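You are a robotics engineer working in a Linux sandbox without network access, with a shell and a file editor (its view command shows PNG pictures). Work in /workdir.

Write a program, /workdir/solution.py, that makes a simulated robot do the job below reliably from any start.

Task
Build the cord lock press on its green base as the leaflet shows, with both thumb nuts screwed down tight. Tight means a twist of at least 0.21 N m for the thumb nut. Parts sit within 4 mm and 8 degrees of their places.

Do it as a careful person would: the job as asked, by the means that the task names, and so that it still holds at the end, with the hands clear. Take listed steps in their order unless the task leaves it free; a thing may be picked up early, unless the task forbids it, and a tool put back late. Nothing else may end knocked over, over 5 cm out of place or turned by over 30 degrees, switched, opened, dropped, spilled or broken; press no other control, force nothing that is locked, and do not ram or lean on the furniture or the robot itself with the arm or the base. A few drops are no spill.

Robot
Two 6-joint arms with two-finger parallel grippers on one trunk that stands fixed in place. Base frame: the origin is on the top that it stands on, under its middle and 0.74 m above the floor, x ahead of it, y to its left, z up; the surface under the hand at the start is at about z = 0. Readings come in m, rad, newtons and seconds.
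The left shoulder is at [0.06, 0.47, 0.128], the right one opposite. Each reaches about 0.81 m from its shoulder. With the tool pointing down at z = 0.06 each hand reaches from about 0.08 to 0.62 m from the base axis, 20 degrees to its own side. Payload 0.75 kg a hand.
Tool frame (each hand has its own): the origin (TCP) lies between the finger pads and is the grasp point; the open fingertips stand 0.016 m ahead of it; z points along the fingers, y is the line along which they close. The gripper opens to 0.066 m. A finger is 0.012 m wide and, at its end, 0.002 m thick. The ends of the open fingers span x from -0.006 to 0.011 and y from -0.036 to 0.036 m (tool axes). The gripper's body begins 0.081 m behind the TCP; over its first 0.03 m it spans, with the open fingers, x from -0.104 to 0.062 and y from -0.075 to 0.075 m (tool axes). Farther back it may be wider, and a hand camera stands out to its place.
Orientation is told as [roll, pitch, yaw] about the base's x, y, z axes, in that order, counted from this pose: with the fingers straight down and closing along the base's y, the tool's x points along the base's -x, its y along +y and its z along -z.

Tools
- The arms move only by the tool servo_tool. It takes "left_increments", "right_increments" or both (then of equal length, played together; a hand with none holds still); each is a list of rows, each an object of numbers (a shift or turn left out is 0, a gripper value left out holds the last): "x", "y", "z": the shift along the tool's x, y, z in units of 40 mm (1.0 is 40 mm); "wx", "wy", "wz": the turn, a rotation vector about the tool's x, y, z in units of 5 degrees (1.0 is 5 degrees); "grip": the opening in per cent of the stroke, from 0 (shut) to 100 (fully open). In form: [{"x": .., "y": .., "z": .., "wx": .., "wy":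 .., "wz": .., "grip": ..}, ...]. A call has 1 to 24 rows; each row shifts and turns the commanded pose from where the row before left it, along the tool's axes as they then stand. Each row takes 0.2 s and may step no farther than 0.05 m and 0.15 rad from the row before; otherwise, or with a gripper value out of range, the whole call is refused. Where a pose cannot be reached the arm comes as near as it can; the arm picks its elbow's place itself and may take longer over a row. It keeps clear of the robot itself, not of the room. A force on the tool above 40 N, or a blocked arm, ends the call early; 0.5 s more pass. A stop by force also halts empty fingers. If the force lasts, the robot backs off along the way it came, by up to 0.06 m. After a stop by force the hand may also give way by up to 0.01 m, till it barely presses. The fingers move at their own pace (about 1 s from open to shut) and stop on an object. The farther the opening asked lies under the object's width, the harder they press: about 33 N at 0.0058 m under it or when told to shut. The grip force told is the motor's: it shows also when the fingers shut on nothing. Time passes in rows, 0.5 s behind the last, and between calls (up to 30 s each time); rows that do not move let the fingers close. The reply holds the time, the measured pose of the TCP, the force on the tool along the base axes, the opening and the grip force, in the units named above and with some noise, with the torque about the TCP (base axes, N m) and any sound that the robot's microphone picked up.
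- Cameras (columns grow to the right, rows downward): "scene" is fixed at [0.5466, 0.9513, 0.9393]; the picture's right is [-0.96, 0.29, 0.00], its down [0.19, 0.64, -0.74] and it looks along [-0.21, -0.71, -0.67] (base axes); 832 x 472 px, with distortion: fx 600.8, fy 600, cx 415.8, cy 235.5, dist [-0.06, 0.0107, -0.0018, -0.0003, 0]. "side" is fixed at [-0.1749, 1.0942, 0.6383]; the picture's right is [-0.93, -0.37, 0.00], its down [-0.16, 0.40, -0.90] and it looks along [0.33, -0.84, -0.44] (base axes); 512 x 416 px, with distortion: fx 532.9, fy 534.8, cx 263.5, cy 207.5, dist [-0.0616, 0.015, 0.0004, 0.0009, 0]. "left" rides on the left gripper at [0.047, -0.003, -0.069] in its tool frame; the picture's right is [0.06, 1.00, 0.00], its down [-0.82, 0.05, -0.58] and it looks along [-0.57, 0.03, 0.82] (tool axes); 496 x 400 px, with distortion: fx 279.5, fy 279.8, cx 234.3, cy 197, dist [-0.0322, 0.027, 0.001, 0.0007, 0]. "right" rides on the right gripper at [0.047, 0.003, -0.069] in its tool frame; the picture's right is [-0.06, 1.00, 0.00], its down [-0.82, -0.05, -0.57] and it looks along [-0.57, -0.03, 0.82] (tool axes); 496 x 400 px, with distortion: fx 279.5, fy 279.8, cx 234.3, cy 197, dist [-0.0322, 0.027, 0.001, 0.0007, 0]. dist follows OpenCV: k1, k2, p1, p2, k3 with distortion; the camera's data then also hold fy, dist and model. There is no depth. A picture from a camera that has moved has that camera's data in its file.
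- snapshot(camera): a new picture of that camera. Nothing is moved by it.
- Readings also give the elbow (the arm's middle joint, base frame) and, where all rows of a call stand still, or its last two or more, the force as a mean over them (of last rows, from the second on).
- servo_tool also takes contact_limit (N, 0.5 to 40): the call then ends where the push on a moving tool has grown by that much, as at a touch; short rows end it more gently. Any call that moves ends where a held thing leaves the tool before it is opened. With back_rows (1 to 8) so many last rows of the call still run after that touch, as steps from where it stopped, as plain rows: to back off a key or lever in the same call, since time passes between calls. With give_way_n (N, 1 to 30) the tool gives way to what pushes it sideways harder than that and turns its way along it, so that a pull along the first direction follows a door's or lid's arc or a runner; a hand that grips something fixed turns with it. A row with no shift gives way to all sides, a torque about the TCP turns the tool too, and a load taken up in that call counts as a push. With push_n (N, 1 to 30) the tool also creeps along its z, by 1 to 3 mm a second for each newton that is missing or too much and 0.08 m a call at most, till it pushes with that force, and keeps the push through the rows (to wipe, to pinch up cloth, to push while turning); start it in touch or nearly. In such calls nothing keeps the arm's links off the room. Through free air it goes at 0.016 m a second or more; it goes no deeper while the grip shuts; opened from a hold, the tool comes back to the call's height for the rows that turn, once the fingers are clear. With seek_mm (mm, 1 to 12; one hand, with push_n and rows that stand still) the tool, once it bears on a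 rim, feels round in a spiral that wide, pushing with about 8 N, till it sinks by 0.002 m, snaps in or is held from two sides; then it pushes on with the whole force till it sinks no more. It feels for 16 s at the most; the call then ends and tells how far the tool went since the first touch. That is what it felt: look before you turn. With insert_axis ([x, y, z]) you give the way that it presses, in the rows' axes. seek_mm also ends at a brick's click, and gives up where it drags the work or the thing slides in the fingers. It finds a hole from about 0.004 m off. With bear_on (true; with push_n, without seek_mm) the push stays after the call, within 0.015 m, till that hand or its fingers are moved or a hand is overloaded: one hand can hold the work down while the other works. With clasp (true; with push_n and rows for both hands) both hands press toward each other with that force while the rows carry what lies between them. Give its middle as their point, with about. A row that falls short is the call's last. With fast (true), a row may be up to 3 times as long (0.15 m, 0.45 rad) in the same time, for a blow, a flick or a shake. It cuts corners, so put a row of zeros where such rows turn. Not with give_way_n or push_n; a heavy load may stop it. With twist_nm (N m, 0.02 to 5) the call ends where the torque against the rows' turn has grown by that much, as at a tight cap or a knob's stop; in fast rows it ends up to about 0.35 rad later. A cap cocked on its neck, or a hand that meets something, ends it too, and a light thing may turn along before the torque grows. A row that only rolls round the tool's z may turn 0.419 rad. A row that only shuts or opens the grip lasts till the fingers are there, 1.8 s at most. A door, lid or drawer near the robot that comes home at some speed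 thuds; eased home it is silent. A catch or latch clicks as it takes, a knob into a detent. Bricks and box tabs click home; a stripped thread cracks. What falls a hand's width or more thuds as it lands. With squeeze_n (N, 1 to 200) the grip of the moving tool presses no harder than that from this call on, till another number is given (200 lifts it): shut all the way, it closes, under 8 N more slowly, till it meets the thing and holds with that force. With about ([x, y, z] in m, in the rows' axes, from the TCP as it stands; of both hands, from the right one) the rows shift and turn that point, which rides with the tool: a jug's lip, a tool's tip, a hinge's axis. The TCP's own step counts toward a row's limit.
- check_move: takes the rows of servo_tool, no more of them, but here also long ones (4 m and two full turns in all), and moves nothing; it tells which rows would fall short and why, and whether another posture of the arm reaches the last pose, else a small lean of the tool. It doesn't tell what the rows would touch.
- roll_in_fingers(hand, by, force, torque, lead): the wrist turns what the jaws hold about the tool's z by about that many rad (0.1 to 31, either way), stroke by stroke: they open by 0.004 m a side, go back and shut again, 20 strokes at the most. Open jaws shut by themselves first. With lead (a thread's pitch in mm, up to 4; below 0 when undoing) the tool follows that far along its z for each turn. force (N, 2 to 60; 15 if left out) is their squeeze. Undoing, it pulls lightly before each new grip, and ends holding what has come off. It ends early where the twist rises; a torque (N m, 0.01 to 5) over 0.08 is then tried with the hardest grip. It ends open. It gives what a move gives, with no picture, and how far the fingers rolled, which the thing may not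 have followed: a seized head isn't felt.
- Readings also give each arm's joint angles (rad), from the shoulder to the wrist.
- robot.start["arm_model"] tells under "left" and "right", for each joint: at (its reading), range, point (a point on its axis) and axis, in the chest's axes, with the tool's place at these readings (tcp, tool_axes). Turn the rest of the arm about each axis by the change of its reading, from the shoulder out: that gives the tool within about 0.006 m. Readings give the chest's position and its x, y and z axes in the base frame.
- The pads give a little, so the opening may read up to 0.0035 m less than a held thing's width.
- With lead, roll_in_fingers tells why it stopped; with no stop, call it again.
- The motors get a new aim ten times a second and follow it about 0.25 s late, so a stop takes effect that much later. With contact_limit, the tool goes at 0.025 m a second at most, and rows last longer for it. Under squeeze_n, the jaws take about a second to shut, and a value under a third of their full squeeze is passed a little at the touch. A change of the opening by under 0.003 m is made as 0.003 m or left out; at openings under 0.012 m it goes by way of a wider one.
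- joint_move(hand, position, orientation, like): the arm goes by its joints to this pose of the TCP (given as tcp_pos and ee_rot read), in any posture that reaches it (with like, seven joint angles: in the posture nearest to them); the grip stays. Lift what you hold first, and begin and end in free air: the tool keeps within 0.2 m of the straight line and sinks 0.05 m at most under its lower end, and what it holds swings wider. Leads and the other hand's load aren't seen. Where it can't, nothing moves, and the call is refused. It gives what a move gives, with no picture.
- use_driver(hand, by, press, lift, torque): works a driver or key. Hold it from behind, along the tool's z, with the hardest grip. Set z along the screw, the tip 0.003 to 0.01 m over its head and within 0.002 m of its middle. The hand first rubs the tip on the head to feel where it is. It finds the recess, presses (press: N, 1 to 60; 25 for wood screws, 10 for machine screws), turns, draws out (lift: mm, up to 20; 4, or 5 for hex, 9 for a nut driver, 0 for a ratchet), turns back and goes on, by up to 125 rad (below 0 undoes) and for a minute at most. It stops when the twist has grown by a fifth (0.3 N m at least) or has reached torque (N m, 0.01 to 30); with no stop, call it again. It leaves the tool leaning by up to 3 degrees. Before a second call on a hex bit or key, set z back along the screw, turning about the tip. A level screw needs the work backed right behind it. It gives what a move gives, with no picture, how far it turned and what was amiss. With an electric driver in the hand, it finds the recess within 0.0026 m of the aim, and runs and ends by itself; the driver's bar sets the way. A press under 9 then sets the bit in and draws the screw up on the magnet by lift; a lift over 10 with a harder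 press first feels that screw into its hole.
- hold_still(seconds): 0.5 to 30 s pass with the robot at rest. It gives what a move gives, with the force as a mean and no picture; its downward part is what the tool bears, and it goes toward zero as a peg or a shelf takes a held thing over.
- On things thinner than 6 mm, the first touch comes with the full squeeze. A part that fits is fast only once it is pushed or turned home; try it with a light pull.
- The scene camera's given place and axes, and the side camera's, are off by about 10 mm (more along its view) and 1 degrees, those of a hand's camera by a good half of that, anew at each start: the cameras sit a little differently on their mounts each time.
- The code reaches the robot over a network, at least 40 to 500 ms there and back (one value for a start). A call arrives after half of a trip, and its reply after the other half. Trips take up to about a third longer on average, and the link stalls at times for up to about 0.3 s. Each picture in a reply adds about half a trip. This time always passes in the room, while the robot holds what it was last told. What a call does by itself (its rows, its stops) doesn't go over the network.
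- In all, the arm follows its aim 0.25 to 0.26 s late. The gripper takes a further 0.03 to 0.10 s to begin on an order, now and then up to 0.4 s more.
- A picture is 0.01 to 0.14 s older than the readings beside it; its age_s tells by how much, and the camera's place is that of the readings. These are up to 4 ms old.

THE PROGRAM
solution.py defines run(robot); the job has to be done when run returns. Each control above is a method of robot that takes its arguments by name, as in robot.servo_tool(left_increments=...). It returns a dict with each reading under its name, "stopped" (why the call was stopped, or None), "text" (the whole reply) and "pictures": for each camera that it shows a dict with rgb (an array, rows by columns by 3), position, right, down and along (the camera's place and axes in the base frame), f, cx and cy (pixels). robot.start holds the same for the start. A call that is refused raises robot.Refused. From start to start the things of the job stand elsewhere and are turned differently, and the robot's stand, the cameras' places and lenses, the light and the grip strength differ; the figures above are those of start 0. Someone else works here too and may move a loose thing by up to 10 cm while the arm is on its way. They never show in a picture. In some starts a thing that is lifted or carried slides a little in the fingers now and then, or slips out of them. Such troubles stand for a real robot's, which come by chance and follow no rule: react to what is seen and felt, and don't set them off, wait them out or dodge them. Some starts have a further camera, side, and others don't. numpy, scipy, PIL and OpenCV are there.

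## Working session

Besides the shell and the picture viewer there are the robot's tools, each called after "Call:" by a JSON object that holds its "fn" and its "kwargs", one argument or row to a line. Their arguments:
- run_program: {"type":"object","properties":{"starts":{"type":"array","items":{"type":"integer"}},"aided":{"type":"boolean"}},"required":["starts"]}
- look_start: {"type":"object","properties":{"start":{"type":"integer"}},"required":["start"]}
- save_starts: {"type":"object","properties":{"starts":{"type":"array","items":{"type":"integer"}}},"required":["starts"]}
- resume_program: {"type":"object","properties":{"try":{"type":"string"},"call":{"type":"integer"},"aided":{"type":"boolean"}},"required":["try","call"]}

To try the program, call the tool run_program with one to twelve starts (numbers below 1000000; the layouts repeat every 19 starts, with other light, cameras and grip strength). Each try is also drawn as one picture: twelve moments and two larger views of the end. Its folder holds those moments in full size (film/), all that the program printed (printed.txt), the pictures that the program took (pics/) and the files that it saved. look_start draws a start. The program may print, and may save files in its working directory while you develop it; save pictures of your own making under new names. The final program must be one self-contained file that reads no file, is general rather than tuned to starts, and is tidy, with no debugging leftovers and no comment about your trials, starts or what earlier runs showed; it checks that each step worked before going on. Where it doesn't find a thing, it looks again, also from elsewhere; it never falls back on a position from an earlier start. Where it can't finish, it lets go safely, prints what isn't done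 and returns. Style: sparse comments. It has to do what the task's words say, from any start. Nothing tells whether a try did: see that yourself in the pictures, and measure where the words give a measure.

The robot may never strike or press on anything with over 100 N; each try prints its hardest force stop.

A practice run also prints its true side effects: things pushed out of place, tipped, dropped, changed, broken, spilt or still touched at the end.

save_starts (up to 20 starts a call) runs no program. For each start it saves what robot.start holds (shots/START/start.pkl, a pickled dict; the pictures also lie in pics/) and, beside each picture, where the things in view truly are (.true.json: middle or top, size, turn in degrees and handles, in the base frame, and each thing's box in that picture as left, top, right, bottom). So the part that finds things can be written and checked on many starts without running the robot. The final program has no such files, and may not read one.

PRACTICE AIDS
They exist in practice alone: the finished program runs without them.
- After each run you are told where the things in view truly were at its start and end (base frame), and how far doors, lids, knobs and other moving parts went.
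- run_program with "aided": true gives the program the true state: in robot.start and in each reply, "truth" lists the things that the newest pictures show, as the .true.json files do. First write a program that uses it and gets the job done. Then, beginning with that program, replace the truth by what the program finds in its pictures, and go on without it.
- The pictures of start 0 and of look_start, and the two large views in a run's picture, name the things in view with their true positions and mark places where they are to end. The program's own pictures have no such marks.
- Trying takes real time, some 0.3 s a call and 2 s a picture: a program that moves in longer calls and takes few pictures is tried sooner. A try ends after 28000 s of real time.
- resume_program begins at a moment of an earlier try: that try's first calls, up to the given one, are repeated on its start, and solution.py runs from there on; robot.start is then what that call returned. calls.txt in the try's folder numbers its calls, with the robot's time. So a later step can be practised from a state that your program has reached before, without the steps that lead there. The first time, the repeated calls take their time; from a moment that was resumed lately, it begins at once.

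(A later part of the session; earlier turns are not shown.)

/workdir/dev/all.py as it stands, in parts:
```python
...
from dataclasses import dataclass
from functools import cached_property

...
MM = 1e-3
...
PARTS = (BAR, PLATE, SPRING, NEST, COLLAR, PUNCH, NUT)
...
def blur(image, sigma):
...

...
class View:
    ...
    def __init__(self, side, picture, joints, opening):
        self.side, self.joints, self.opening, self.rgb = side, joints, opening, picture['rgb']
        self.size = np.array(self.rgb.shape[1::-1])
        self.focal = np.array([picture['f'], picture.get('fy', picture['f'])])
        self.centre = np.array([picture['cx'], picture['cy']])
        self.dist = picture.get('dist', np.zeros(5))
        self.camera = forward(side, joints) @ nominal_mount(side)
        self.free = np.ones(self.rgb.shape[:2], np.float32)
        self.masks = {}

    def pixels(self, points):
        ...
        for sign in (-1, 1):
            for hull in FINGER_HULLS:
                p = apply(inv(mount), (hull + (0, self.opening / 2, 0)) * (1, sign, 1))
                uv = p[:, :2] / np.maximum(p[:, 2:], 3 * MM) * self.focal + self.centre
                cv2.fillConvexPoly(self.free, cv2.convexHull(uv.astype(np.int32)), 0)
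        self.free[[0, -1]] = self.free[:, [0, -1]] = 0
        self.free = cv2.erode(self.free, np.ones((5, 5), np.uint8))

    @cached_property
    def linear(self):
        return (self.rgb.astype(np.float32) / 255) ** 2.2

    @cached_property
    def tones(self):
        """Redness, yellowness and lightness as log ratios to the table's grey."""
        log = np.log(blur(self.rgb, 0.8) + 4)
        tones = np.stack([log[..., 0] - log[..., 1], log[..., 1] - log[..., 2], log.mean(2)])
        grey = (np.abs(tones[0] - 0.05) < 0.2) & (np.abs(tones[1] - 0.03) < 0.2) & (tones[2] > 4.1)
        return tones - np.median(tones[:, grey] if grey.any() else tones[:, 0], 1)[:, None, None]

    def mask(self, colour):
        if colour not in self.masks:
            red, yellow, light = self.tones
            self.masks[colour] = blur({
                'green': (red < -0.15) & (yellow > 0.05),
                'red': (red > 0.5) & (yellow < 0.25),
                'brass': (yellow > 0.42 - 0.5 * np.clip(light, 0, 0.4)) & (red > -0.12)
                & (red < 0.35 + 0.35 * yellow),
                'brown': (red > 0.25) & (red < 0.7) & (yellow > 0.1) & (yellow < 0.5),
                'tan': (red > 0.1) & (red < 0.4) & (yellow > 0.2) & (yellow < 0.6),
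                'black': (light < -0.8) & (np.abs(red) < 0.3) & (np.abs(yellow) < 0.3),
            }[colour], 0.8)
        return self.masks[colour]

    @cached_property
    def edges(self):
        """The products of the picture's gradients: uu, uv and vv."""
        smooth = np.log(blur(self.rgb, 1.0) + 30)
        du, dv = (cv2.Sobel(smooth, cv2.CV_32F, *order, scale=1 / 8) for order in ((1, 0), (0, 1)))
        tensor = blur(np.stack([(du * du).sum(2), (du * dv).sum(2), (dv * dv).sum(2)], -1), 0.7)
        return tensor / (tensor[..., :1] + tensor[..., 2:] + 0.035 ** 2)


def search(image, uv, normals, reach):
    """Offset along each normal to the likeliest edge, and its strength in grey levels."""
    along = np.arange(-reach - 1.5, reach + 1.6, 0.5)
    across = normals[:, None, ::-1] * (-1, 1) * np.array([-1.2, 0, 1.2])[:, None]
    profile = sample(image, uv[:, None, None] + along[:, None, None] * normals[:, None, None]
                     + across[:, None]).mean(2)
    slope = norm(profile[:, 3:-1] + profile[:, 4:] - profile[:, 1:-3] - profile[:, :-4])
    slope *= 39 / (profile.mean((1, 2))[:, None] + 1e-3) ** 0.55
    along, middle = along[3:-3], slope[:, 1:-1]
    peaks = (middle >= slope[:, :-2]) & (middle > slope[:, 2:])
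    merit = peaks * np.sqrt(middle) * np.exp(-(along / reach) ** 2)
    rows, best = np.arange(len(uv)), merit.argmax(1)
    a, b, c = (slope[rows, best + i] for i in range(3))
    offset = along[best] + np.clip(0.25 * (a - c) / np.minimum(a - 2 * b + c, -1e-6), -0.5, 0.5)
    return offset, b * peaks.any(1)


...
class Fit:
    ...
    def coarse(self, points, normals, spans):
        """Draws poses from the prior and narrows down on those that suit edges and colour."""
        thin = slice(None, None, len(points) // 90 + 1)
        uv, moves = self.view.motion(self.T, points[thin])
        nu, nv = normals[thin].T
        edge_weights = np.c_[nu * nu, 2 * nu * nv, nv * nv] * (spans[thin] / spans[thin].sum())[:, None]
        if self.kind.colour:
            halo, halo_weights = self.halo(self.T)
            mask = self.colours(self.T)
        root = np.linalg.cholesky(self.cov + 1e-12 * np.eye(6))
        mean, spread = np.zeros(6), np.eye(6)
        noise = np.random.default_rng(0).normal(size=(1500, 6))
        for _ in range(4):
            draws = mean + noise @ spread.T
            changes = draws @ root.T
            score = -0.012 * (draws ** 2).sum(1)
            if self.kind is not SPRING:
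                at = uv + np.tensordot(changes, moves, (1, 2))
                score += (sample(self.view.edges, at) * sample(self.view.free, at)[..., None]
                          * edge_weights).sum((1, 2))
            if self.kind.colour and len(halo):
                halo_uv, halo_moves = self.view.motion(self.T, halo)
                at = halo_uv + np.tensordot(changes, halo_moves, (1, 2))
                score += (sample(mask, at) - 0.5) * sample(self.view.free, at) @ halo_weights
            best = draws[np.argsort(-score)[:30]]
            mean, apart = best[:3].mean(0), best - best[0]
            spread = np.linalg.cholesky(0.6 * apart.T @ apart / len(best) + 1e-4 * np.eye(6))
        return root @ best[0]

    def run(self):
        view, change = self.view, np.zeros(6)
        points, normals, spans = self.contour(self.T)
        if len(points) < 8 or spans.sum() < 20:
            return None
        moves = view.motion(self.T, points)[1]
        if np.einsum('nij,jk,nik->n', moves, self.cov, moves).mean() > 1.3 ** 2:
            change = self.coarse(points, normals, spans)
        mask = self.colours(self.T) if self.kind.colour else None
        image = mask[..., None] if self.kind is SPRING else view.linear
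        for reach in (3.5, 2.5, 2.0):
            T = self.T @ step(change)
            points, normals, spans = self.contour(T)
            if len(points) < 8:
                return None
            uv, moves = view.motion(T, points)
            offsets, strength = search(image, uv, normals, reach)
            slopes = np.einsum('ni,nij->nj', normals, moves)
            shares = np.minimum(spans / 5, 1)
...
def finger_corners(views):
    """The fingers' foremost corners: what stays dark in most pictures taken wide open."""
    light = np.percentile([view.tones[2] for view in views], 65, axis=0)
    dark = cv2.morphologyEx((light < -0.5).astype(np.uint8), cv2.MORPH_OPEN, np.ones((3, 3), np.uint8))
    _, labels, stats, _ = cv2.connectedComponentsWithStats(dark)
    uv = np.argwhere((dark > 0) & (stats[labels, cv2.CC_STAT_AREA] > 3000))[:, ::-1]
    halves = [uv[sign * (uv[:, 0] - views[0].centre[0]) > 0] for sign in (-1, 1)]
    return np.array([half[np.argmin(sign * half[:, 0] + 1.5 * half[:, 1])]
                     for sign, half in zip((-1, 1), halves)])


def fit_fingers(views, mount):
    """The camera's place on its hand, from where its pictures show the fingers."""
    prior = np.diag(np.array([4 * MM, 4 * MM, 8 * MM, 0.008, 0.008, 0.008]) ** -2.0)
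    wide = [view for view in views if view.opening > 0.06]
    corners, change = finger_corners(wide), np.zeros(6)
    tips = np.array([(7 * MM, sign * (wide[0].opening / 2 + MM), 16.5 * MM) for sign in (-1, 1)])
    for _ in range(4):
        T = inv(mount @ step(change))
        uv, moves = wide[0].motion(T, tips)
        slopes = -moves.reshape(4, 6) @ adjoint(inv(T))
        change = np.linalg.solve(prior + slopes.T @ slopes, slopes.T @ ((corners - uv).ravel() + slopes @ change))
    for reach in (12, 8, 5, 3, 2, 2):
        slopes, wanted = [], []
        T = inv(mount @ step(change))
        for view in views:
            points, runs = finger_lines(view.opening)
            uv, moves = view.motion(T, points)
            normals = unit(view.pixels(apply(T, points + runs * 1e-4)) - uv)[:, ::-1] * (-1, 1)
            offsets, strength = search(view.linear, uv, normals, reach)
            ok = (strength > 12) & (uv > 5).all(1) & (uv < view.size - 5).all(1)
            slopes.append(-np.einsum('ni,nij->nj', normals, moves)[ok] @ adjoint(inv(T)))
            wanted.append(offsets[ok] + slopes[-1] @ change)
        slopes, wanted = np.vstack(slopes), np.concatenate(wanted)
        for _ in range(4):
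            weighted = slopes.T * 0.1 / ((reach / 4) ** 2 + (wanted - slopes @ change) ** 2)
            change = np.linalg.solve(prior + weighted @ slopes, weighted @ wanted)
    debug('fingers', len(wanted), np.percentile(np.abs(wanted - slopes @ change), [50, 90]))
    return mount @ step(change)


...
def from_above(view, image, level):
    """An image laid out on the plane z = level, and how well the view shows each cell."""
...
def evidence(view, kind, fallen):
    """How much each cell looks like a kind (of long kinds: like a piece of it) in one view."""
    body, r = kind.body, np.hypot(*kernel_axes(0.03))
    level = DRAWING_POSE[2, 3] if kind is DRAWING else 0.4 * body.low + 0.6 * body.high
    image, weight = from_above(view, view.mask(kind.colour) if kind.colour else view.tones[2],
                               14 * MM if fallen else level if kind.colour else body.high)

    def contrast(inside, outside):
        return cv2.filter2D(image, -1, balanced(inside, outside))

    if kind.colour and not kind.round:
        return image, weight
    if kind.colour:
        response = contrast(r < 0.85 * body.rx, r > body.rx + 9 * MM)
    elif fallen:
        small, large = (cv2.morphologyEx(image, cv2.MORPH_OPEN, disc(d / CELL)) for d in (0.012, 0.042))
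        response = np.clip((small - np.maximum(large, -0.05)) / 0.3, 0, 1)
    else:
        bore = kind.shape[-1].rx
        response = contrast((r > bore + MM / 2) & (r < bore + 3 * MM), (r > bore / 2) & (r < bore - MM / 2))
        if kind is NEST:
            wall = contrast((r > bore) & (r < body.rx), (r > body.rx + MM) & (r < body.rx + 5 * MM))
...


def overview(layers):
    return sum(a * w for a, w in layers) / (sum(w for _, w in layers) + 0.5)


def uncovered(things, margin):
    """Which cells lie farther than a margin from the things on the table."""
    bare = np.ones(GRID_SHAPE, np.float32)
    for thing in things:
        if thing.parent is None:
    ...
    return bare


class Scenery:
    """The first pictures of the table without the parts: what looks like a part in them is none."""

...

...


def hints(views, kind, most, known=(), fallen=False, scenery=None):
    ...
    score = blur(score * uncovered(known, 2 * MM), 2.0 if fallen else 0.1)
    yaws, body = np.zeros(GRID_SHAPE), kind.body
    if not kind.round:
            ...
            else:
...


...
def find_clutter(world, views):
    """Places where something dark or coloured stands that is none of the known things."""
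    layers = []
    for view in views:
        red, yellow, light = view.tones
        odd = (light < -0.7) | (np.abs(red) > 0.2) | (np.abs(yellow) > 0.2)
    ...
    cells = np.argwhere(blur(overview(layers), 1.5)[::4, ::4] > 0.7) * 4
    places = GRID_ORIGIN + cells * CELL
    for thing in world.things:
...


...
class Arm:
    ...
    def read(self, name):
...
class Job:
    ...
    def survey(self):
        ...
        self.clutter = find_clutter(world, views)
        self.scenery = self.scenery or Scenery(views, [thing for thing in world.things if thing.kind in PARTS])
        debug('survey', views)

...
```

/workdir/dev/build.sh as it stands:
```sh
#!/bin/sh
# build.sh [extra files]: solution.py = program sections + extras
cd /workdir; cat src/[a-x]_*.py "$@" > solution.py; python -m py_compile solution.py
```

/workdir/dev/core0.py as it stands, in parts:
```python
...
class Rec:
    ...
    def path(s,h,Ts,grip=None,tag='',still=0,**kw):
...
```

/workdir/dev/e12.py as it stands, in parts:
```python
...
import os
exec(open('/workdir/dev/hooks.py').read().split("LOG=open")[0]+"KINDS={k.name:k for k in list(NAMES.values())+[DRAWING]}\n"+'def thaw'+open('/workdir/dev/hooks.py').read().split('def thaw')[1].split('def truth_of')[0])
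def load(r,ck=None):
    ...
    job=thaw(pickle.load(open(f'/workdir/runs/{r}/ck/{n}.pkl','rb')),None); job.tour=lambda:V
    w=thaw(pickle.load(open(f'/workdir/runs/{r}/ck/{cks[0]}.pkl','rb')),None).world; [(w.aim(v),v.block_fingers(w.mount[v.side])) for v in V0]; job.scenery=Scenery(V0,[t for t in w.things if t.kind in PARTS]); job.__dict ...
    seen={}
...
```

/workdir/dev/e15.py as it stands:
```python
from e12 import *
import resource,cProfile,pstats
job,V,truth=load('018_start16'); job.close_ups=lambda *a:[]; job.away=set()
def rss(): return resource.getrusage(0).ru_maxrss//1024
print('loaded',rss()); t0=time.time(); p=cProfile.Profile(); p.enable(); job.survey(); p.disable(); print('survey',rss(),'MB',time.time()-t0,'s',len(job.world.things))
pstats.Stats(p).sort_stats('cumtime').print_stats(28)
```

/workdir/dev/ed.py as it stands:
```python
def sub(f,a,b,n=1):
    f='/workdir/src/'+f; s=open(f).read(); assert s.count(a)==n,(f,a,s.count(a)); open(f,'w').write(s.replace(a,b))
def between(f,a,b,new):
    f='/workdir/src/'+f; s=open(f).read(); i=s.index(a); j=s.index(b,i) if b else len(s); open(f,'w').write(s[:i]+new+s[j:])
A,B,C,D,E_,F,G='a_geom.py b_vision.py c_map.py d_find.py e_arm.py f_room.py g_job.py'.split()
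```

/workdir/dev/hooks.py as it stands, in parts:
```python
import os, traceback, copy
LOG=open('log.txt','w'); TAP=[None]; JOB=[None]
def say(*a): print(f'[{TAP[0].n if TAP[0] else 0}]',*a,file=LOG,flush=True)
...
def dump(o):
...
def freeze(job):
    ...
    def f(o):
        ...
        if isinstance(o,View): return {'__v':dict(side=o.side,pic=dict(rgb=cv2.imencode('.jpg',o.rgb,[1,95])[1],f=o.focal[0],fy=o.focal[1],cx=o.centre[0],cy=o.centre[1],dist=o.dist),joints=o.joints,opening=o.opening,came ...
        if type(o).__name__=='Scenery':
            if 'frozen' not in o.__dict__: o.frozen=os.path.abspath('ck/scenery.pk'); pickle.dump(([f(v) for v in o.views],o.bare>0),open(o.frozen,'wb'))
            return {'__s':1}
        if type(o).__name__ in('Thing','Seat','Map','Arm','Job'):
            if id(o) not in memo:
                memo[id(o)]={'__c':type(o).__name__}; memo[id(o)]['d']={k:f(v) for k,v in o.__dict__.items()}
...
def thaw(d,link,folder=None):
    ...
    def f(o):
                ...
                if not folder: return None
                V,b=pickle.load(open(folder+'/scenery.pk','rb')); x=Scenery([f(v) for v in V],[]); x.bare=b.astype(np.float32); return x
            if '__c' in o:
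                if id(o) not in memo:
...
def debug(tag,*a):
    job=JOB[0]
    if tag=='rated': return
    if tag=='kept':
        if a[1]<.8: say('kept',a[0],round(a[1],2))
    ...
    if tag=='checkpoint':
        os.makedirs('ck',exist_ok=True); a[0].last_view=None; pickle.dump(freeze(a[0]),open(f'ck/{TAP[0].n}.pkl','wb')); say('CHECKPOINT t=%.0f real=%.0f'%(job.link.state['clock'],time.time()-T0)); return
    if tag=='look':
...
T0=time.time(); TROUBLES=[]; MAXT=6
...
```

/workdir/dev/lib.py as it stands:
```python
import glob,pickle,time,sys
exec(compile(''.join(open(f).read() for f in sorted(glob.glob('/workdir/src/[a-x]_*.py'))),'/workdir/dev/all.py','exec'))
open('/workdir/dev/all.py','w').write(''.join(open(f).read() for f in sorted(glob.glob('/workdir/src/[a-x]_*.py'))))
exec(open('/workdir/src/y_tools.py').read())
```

```bash
cd /workdir/dev; export OMP_NUM_THREADS=1; python - <<'E'
from ed import *
sub(A,"from functools import cached_property","from functools import cached_property, lru_cache")
between(B,"    @cached_property\n    def linear","def search(",'''    @cached_property
    def layers(self):
        """Lightness and colour masks, from log ratios to the table's grey."""
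        log = np.log(blur(self.rgb, 0.8) + 4)
        tones = np.stack([log[..., 0] - log[..., 1], log[..., 1] - log[..., 2], log.mean(2)])
        grey = (np.abs(tones[0] - 0.05) < 0.2) & (np.abs(tones[1] - 0.03) < 0.2) & (tones[2] > 4.1)
        red, yellow, light = tones - np.median(tones[:, grey] if grey.any() else tones[:, 0], 1)[:, None, None]
        masks = {
            'green': (red < -0.15) & (yellow > 0.05),
            'red': (red > 0.5) & (yellow < 0.25),
            'brass': (yellow > 0.42 - 0.5 * np.clip(light, 0, 0.4)) & (red > -0.12) & (red < 0.35 + 0.35 * yellow),
            'brown': (red > 0.25) & (red < 0.7) & (yellow > 0.1) & (yellow < 0.5),
            'tan': (red > 0.1) & (red < 0.4) & (yellow > 0.2) & (yellow < 0.6),
            'black': (light < -0.8) & (np.abs(red) < 0.3) & (np.abs(yellow) < 0.3),
            'not table': (light < -0.7) | (np.abs(red) > 0.2) | (np.abs(yellow) > 0.2)}
        return light.astype(np.float16), {name: np.packbits(mask) for name, mask in masks.items()}

    @property
    def light(self):
        return self.layers[0].astype(np.float32)

    @lru_cache(12)
    def mask(self, colour):
        return blur(np.unpackbits(self.layers[1][colour], count=self.free.size).reshape(self.free.shape), 0.8)

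    @lru_cache(7)
    def linear(self):
        return cv2.LUT(self.rgb, np.linspace(0, 1, 256, dtype=np.float32) ** 2.2)

    @lru_cache(7)
    def edges(self):
        """The products of the picture's gradients: uu, uv and vv."""
        smooth = np.log(blur(self.rgb, 1.0) + 30)
        du, dv = (cv2.Sobel(smooth, cv2.CV_32F, *order, scale=1 / 8) for order in ((1, 0), (0, 1)))
        tensor = blur(np.stack([(du * du).sum(2), (du * dv).sum(2), (dv * dv).sum(2)], -1), 0.7)
        return tensor / (tensor[..., :1] + tensor[..., 2:] + 0.035 ** 2)


''')
sub(B,"        self.masks = {}\n","")
sub(B,"self.view.edges,","self.view.edges(),")
sub(B,"else view.linear\n","else view.linear()\n")
sub(B,"search(view.linear,","search(view.linear(),")
sub(B,"view.tones[2] for view","view.light for view")
sub(D,"view.tones[2],","view.light,")
between(D,"    layers = []\n    for view in views:\n        red","    places = GRID","""    odd = overview(from_above(view, view.mask('not table'), 12 * MM) for view in views)
    cells = np.argwhere(blur(odd, 1.5)[::4, ::4] > 0.7) * 4
""")
between(D,"def overview","def uncovered",'''def overview(layers):
    total, weights = 0.0, 0.5
    for image, weight in layers:
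        total, weights = total + image * weight, weights + weight
    return total / weights


''')
between(D,"class Scenery","    yaws, body =",'''def scenery_of(views, parts):
    """What looks like a round part on the table apart from the parts themselves."""
    bare, lures = uncovered(parts, 15 * MM), {}
    for kind, fallen in ((kind, fallen) for kind in PARTS if kind.round for fallen in (False, True)):
        score = np.maximum(overview(evidence(view, kind, fallen) for view in views) * bare, 0)
        lures[kind.name, fallen] = cv2.dilate(score, np.ones((7, 7), np.uint8)).astype(np.float16)
    return lures


def hints(views, kind, most, known=(), fallen=False, scenery=None):
    """Poses beside the known things at which a kind may stand, the likeliest first."""
    score = overview(evidence(view, kind, fallen) for view in views)
    if scenery and kind.round:
        score -= scenery[kind.name, fallen]
    score = blur(score * uncovered(known, 2 * MM), 2.0 if fallen else 0.1)
''')
sub(G,"self.scenery or Scenery(views,","self.scenery or scenery_of(views,")
import re
s=open('hooks.py').read()
a=s.index("        if type(o).__name__=='Scenery':"); b=s.index("        if type(o).__name__ in('Thing','Seat','Map','Arm','Job'):\n            if id(o)")
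s=s[:a]+"""        if o is job.scenery and o:
            if not os.path.exists('ck/scenery.pk'): pickle.dump(o,open('ck/scenery.pk','wb'))
            return {'__s':1}
"""+s[b:]
a=s.index("                V,b=pickle.load(open(folder"); b=s.index("            if '__c' in o:")
s=s[:a]+"                return pickle.load(open(folder+'/scenery.pk','rb'))\n"+s[b:]
s=s.replace("import os, traceback, copy","import os, traceback, copy, resource")
s=s.replace("""say('CHECKPOINT t=%.0f real=%.0f'%(job.link.state['clock'],time.time()-T0)); return""","""say('CHECKPOINT t=%.0f real=%.0f mem=%d'%(job.link.state['clock'],time.time()-T0,resource.getrusage(0).ru_maxrss//1024)); return""")
s=s.replace("    if tag=='rated': return\n","    if resource.getrusage(0).ru_maxrss>520e3: raise MemoryError('dev guard')\n    if tag=='rated': return\n")
open('hooks.py','w').write(s)
s=open('e12.py').read().replace('Scenery(V0','scenery_of(V0'); open('e12.py','w').write(s)
E
grep -n "tones" ../src/*.py | grep -v "^../src/b_vision"; sed -i 's/p=cProfile.Profile(); p.enable(); job.survey(); p.disable()/job.survey()/; /pstats.Stats/d' e15.py; timeout 550 python e15.py
```

```text
loaded 203
survey 215 MB 133.99665355682373 s 16
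```

```bash
cd /workdir; rm -rf runs/019_*/pics runs/00[0-9]_*/pics runs/01[0-6]_*/pics; dev/build.sh src/y_tools.py dev/rec.py dev/hooks.py dev/x6.py
```

```text
(no output)
```

Call:
{"fn": "run_program", "kwargs": {
  "starts": [19,20,22,23,24,25],
  "aided": true
}}

```text
start 19: the program ran to its end; ended at 1991 s after 1227 calls; force stops 0; side effects: none; picture: runs/020_start19/film.png
truly, at the start (base frame, m): press base middle [0.314, 0.015, 0.067], turned 82.0 degrees; press nest middle [0.29, 0.317, 0.013], turned 5.0 degrees; brass punch middle [0.397, -0.107, 0.019], turned -34.0 degrees; press nest middle [0.205, 0.026, 0.013], turned 68.0 degrees; brass punch middle [0.078, -0.098, 0.019], turned 150.0 degrees; press nest middle [0.407, 0.315, 0.013], turned -178.0 degrees; brass punch middle [0.522, -0.236, 0.019], turned -180.0 degrees; stop collar middle [0.392, 0.2, 0.01], turned 31.0 degrees; return spring middle [0.291, 0.146, 0.023], turned -51.0 degrees; stop collar middle [0.215, 0.231, 0.01], turned 116.0 degrees; return spring middle [0.322, 0.23, 0.023], turned 3.0 degrees; punch plate middle [0.151, 0.105, 0.006], turned 179.0 degrees; palm bar middle [0.414, 0.059, 0.007], turned -87.0 degrees; thumb nut middle [0.269, -0.138, 0.007], turned -151.0 degrees; thumb nut middle [0.332, -0.223, 0.007], turned -16.0 degrees; punch holder middle [0.154, -0.107, 0.012], turned -17.0 degrees
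truly, at the end (base frame, m): press base middle [0.336, 0.02, 0.067], turned 77.0 degrees; press nest middle [0.327, -0.015, 0.028], turned 86.0 degrees; brass punch middle [0.336, 0.019, 0.089], turned -165.0 degrees; press nest middle [0.344, 0.054, 0.028], turned -138.0 degrees; press nest middle [0.336, 0.019, 0.028], turned -10.0 degrees; brass punch middle [0.327, -0.016, 0.089], turned 14.0 degrees; stop collar middle [0.319, -0.05, 0.032], turned 30.0 degrees; return spring middle [0.352, 0.091, 0.064], turned 113.0 degrees; stop collar middle [0.353, 0.09, 0.032], turned -173.0 degrees; return spring middle [0.318, -0.05, 0.064], turned 159.0 degrees; punch plate middle [0.336, 0.02, 0.092], turned -104.0 degrees; palm bar middle [0.336, 0.019, 0.115], turned 76.0 degrees; thumb nut middle [0.352, 0.09, 0.129], turned -2.0 degrees; thumb nut middle [0.319, -0.05, 0.128], turned 7.0 degrees; large housing middle [0.195, 0.455, 0.018], turned -106.0 degrees; large housing middle [0.22, 0.385, 0.018], turned -82.0 degrees

start 20: the program ran to its end; ended at 1922 s after 1253 calls; force stops 0; side effects: none; picture: runs/020_start20/film.png
truly, at the start (base frame, m): press base middle [0.331, -0.028, 0.067], turned -98.0 degrees; press nest middle [0.219, 0.263, 0.013], turned 17.0 degrees; brass punch middle [0.457, -0.217, 0.019], turned -144.0 degrees; press nest middle [0.41, 0.232, 0.013], turned 16.0 degrees; brass punch middle [0.397, -0.327, 0.019], turned 95.0 degrees; press nest middle [0.426, 0.33, 0.013], turned -10.0 degrees; brass punch middle [0.188, 0.1, 0.019], turned -157.0 degrees; stop collar middle [0.095, 0.11, 0.01], turned -167.0 degrees; return spring middle [0.383, 0.144, 0.023], turned -113.0 degrees;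 stop collar middle [0.311, 0.121, 0.01], turned -175.0 degrees; return spring middle [0.164, 0.032, 0.023], turned 121.0 degrees; punch plate middle [0.234, 0.002, 0.006], turned -89.0 degrees; palm bar middle [0.447, -0.035, 0.007], turned -91.0 degrees; thumb nut middle [0.404, -0.228, 0.007], turned 99.0 degrees; thumb nut middle [0.302, -0.257, 0.007], turned -100.0 degrees; punch holder middle [0.31, -0.17, 0.012], turned 0.0 degrees
truly, at the end (base frame, m): press base middle [0.344, -0.026, 0.067], turned -103.0 degrees; press nest middle [0.353, 0.008, 0.028], turned 31.0 degrees; brass punch middle [0.337, -0.06, 0.089], turned 158.0 degrees; press nest middle [0.344, -0.026, 0.028], turned -147.0 degrees; brass punch middle [0.344, -0.026, 0.089], turned -98.0 degrees; press nest middle [0.336, -0.061, 0.028], turned -96.0 degrees; brass punch middle [0.352, 0.01, 0.089], turned -78.0 degrees; stop collar middle [0.328, -0.097, 0.032], turned -133.0 degrees; return spring middle [0.36, 0.043, 0.064], turned 9.0 degrees; stop collar middle [0.361, 0.044, 0.032], turned -172.0 degrees; return spring middle [0.328, -0.098, 0.064], turned -28.0 degrees; punch plate middle [0.344, -0.026, 0.092], turned -103.0 degrees; palm bar middle [0.345, -0.026, 0.115], turned -103.0 degrees; thumb nut middle [0.361, 0.044, 0.129], turned -156.0 degrees; thumb nut middle [0.328, -0.097, 0.128], turned 52.0 degrees; large housing middle [0.26, 0.49, 0.018], turned -85.0 degrees

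start 22: the program ran to its end; ended at 1688 s after 1070 calls; force stops 1, the hardest at 40 N; side effects: none; picture: runs/020_start22/film.png
truly, at the start (base frame, m): press base middle [0.334, -0.073, 0.067], turned -86.0 degrees; press nest middle [0.205, 0.131, 0.013], turned 6.0 degrees; brass punch middle [0.185, -0.275, 0.019], turned -168.0 degrees; press nest middle [0.192, -0.012, 0.013], turned 122.0 degrees; brass punch middle [0.156, -0.069, 0.019], turned 160.0 degrees; press nest middle [0.156, 0.134, 0.013], turned 14.0 degrees; brass punch middle [0.251, 0.075, 0.019], turned -144.0 degrees; stop collar middle [0.371, 0.088, 0.01], turned 114.0 degrees; return spring middle [0.456, 0.127, 0.023], turned 88.0 degrees; stop collar middle [0.227, -0.118, 0.01], turned -1.0 degrees; return spring middle [0.252, 0.02, 0.023], turned -38.0 degrees; punch plate middle [0.096, 0.026, 0.006], turned 94.0 degrees; palm bar middle [0.42, -0.053, 0.007], turned -88.0 degrees; thumb nut middle [0.419, -0.273, 0.007], turned -157.0 degrees; thumb nut middle [0.197, -0.164, 0.007], turned -110.0 degrees; punch holder middle [0.26, -0.22, 0.012], turned 0.0 degrees
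truly, at the end (base frame, m): press base middle [0.327, -0.064, 0.067], turned -82.0 degrees; press nest middle [0.332, -0.099, 0.028], turned -178.0 degrees; brass punch middle [0.331, -0.099, 0.089], turned 18.0 degrees; press nest middle [0.327, -0.063, 0.028], turned -109.0 degrees; brass punch middle [0.321, -0.027, 0.089], turned -103.0 degrees; press nest middle [0.323, -0.029, 0.028], turned 71.0 degrees; brass punch middle [0.326, -0.064, 0.089], turned -14.0 degrees; stop collar middle [0.317, 0.008, 0.032], turned 122.0 degrees; return spring middle [0.317, 0.008, 0.064], turned 49.0 degrees; stop collar middle [0.337, -0.135, 0.032], turned -12.0 degrees; return spring middle [0.336, -0.135, 0.064], turned -154.0 degrees; punch plate middle [0.327, -0.063, 0.092], turned 98.0 degrees; palm bar middle [0.327, -0.063, 0.115], turned 98.0 degrees; thumb nut middle [0.318, 0.008, 0.128], turned 109.0 degrees; thumb nut middle [0.337, -0.135, 0.129], turned 154.0 degrees; large spring middle [0.38, 0.475, 0.021], turned -90.0 degrees

start 23: the program ran to its end; ended at 3288 s after 1484 calls; force stops 0; side effects: none; picture: runs/020_start23/film.png
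truly, at the start (base frame, m): press base middle [0.14, -0.04, 0.067], turned -93.0 degrees; press nest middle [0.383, -0.096, 0.013], turned 90.0 degrees; brass punch middle [0.222, -0.296, 0.019], turned -95.0 degrees; press nest middle [0.163, 0.224, 0.013], turned -156.0 degrees; brass punch middle [0.289, -0.102, 0.019], turned -29.0 degrees; press nest middle [0.389, -0.043, 0.013], turned 42.0 degrees; brass punch middle [0.459, -0.189, 0.019], turned -12.0 degrees; stop collar middle [0.26, 0.192, 0.01], turned 174.0 degrees; return spring middle [0.469, 0.204, 0.023], turned -154.0 degrees; stop collar middle [0.294, -0.023, 0.01], turned -167.0 degrees; return spring middle [0.429, -0.147, 0.023], turned -173.0 degrees; punch plate middle [0.329, 0.101, 0.006], turned -81.0 degrees; palm bar middle [0.483, 0.079, 0.007], turned -87.0 degrees; thumb nut middle [0.456, -0.082, 0.007], turned 115.0 degrees; thumb nut middle [0.341, -0.247, 0.007], turned 94.0 degrees; punch holder middle [0.31, -0.17, 0.012], turned 0.0 degrees
truly, at the end (base frame, m): press base middle [0.14, -0.04, 0.067], turned -93.0 degrees; press nest middle [0.142, -0.003, 0.028], turned 107.0 degrees; brass punch middle [0.222, -0.296, 0.019], turned -95.0 degrees; press nest middle [0.14, -0.04, 0.028], turned 94.0 degrees; brass punch middle [0.289, -0.102, 0.019], turned -29.0 degrees; press nest middle [0.138, -0.075, 0.028], turned 37.0 degrees; brass punch middle [0.459, -0.189, 0.019], turned -12.0 degrees; stop collar middle [0.144, 0.032, 0.032], turned -18.0 degrees; return spring middle [0.453, 0.179, 0.01], turned 148.0 degrees; stop collar middle [0.294, -0.023, 0.01], turned -167.0 degrees; return spring middle [0.429, -0.147, 0.023], turned -173.0 degrees; punch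 plate middle [0.329, 0.101, 0.006], turned -81.0 degrees; palm bar middle [0.483, 0.079, 0.007], turned -87.0 degrees; thumb nut middle [0.456, -0.082, 0.007], turned 115.0 degrees; thumb nut middle [0.384, -0.531, 0.013], turned -110.0 degrees; large housing middle [0.26, 0.49, 0.018], turned -85.0 degrees

start 24: the program ran to its end; ended at 1838 s after 1098 calls; force stops 0; side effects: none; picture: runs/020_start24/film.png
truly, at the start (base frame, m): press base middle [0.243, -0.006, 0.067], turned 176.0 degrees; press nest middle [0.11, 0.118, 0.013], turned 148.0 degrees; brass punch middle [0.399, -0.284, 0.019], turned -111.0 degrees; press nest middle [0.462, 0.203, 0.013], turned 146.0 degrees; brass punch middle [0.297, -0.09, 0.019], turned -167.0 degrees; press nest middle [0.321, 0.136, 0.013], turned -77.0 degrees; brass punch middle [0.427, 0.001, 0.019], turned 0.0 degrees; stop collar middle [0.38, 0.055, 0.01], turned -54.0 degrees; return spring middle [0.272, 0.095, 0.023], turned 122.0 degrees; stop collar middle [0.459, 0.11, 0.01], turned 47.0 degrees; return spring middle [0.327, 0.229, 0.023], turned 24.0 degrees; punch plate middle [0.174, -0.188, 0.006], turned 81.0 degrees; palm bar middle [0.498, -0.179, 0.007], turned -98.0 degrees; thumb nut middle [0.304, -0.25, 0.007], turned 9.0 degrees; thumb nut middle [0.222, -0.315, 0.007], turned -22.0 degrees; punch holder middle [0.31, -0.17, 0.012], turned 0.0 degrees
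truly, at the end (base frame, m): press base middle [0.244, -0.011, 0.067], turned 171.0 degrees; press nest middle [0.244, -0.011, 0.028], turned -177.0 degrees; brass punch middle [0.244, -0.012, 0.089], turned -88.0 degrees; press nest middle [0.209, -0.006, 0.028], turned 55.0 degrees; brass punch middle [0.208, -0.006, 0.089], turned 57.0 degrees; press nest middle [0.279, -0.017, 0.028], turned 80.0 degrees; brass punch middle [0.279, -0.017, 0.089], turned 126.0 degrees; stop collar middle [0.315, -0.023, 0.032], turned 28.0 degrees; return spring middle [0.172, 0.0, 0.064], turned -79.0 degrees; stop collar middle [0.173, 0.0, 0.032], turned 132.0 degrees; return spring middle [0.315, -0.024, 0.064], turned 27.0 degrees; punch plate middle [0.244, -0.012, 0.092], turned -9.0 degrees; palm bar middle [0.244, -0.011, 0.115], turned -9.0 degrees; thumb nut middle [0.315, -0.023, 0.129], turned 64.0 degrees; thumb nut middle [0.173, 0.001, 0.129], turned 119.0 degrees; large housing middle [0.26, 0.49, 0.018], turned -85.0 degrees

start 25: the program ran to its end; ended at 2308 s after 1276 calls; force stops 0; side effects: none; picture: runs/020_start25/film.png
truly, at the start (base frame, m): press base middle [0.346, -0.038, 0.067], turned -86.0 degrees; press nest middle [0.139, 0.192, 0.013], turned 53.0 degrees; brass punch middle [0.227, -0.128, 0.019], turned -12.0 degrees; press nest middle [0.22, 0.089, 0.013], turned -164.0 degrees; brass punch middle [0.594, -0.249, 0.019], turned 68.0 degrees; press nest middle [0.353, 0.183, 0.013], turned 84.0 degrees; brass punch middle [0.288, -0.239, 0.019], turned -25.0 degrees; stop collar middle [0.437, 0.174, 0.01], turned -47.0 degrees; return spring middle [0.435, 0.014, 0.023], turned -22.0 degrees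; stop collar middle [0.373, 0.1, 0.01], turned 145.0 degrees; return spring middle [0.272, 0.266, 0.023], turned 170.0 degrees; punch plate middle [0.189, -0.006, 0.006], turned 15.0 degrees; palm bar middle [0.445, -0.135, 0.007], turned -100.0 degrees; thumb nut middle [0.2, -0.192, 0.007], turned -23.0 degrees; thumb nut middle [0.34, -0.348, 0.007], turned -19.0 degrees; punch holder middle [0.31, -0.17, 0.012], turned 0.0 degrees
truly, at the end (base frame, m): press base middle [0.355, -0.035, 0.067], turned -91.0 degrees; press nest middle [0.356, 0.0, 0.028], turned -119.0 degrees; brass punch middle [0.354, -0.072, 0.089], turned 136.0 degrees; press nest middle [0.355, -0.035, 0.028], turned -58.0 degrees; brass punch middle [0.355, -0.036, 0.089], turned 36.0 degrees; press nest middle [0.355, -0.072, 0.028], turned 146.0 degrees; brass punch middle [0.355, 0.0, 0.089], turned -135.0 degrees; stop collar middle [0.357, 0.036, 0.032], turned -78.0 degrees; return spring middle [0.354, -0.107, 0.064], turned -24.0 degrees; stop collar middle [0.354, -0.108, 0.032], turned 62.0 degrees; return spring middle [0.357, 0.038, 0.064], turned -176.0 degrees; punch plate middle [0.355, -0.036, 0.092], turned 89.0 degrees; palm bar middle [0.355, -0.036, 0.115], turned -91.0 degrees; thumb nut middle [0.356, 0.037, 0.128], turned 21.0 degrees; thumb nut middle [0.354, -0.107, 0.129], turned -85.0 degrees; large housing middle [0.26, 0.49, 0.018], turned -85.0 degrees
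```

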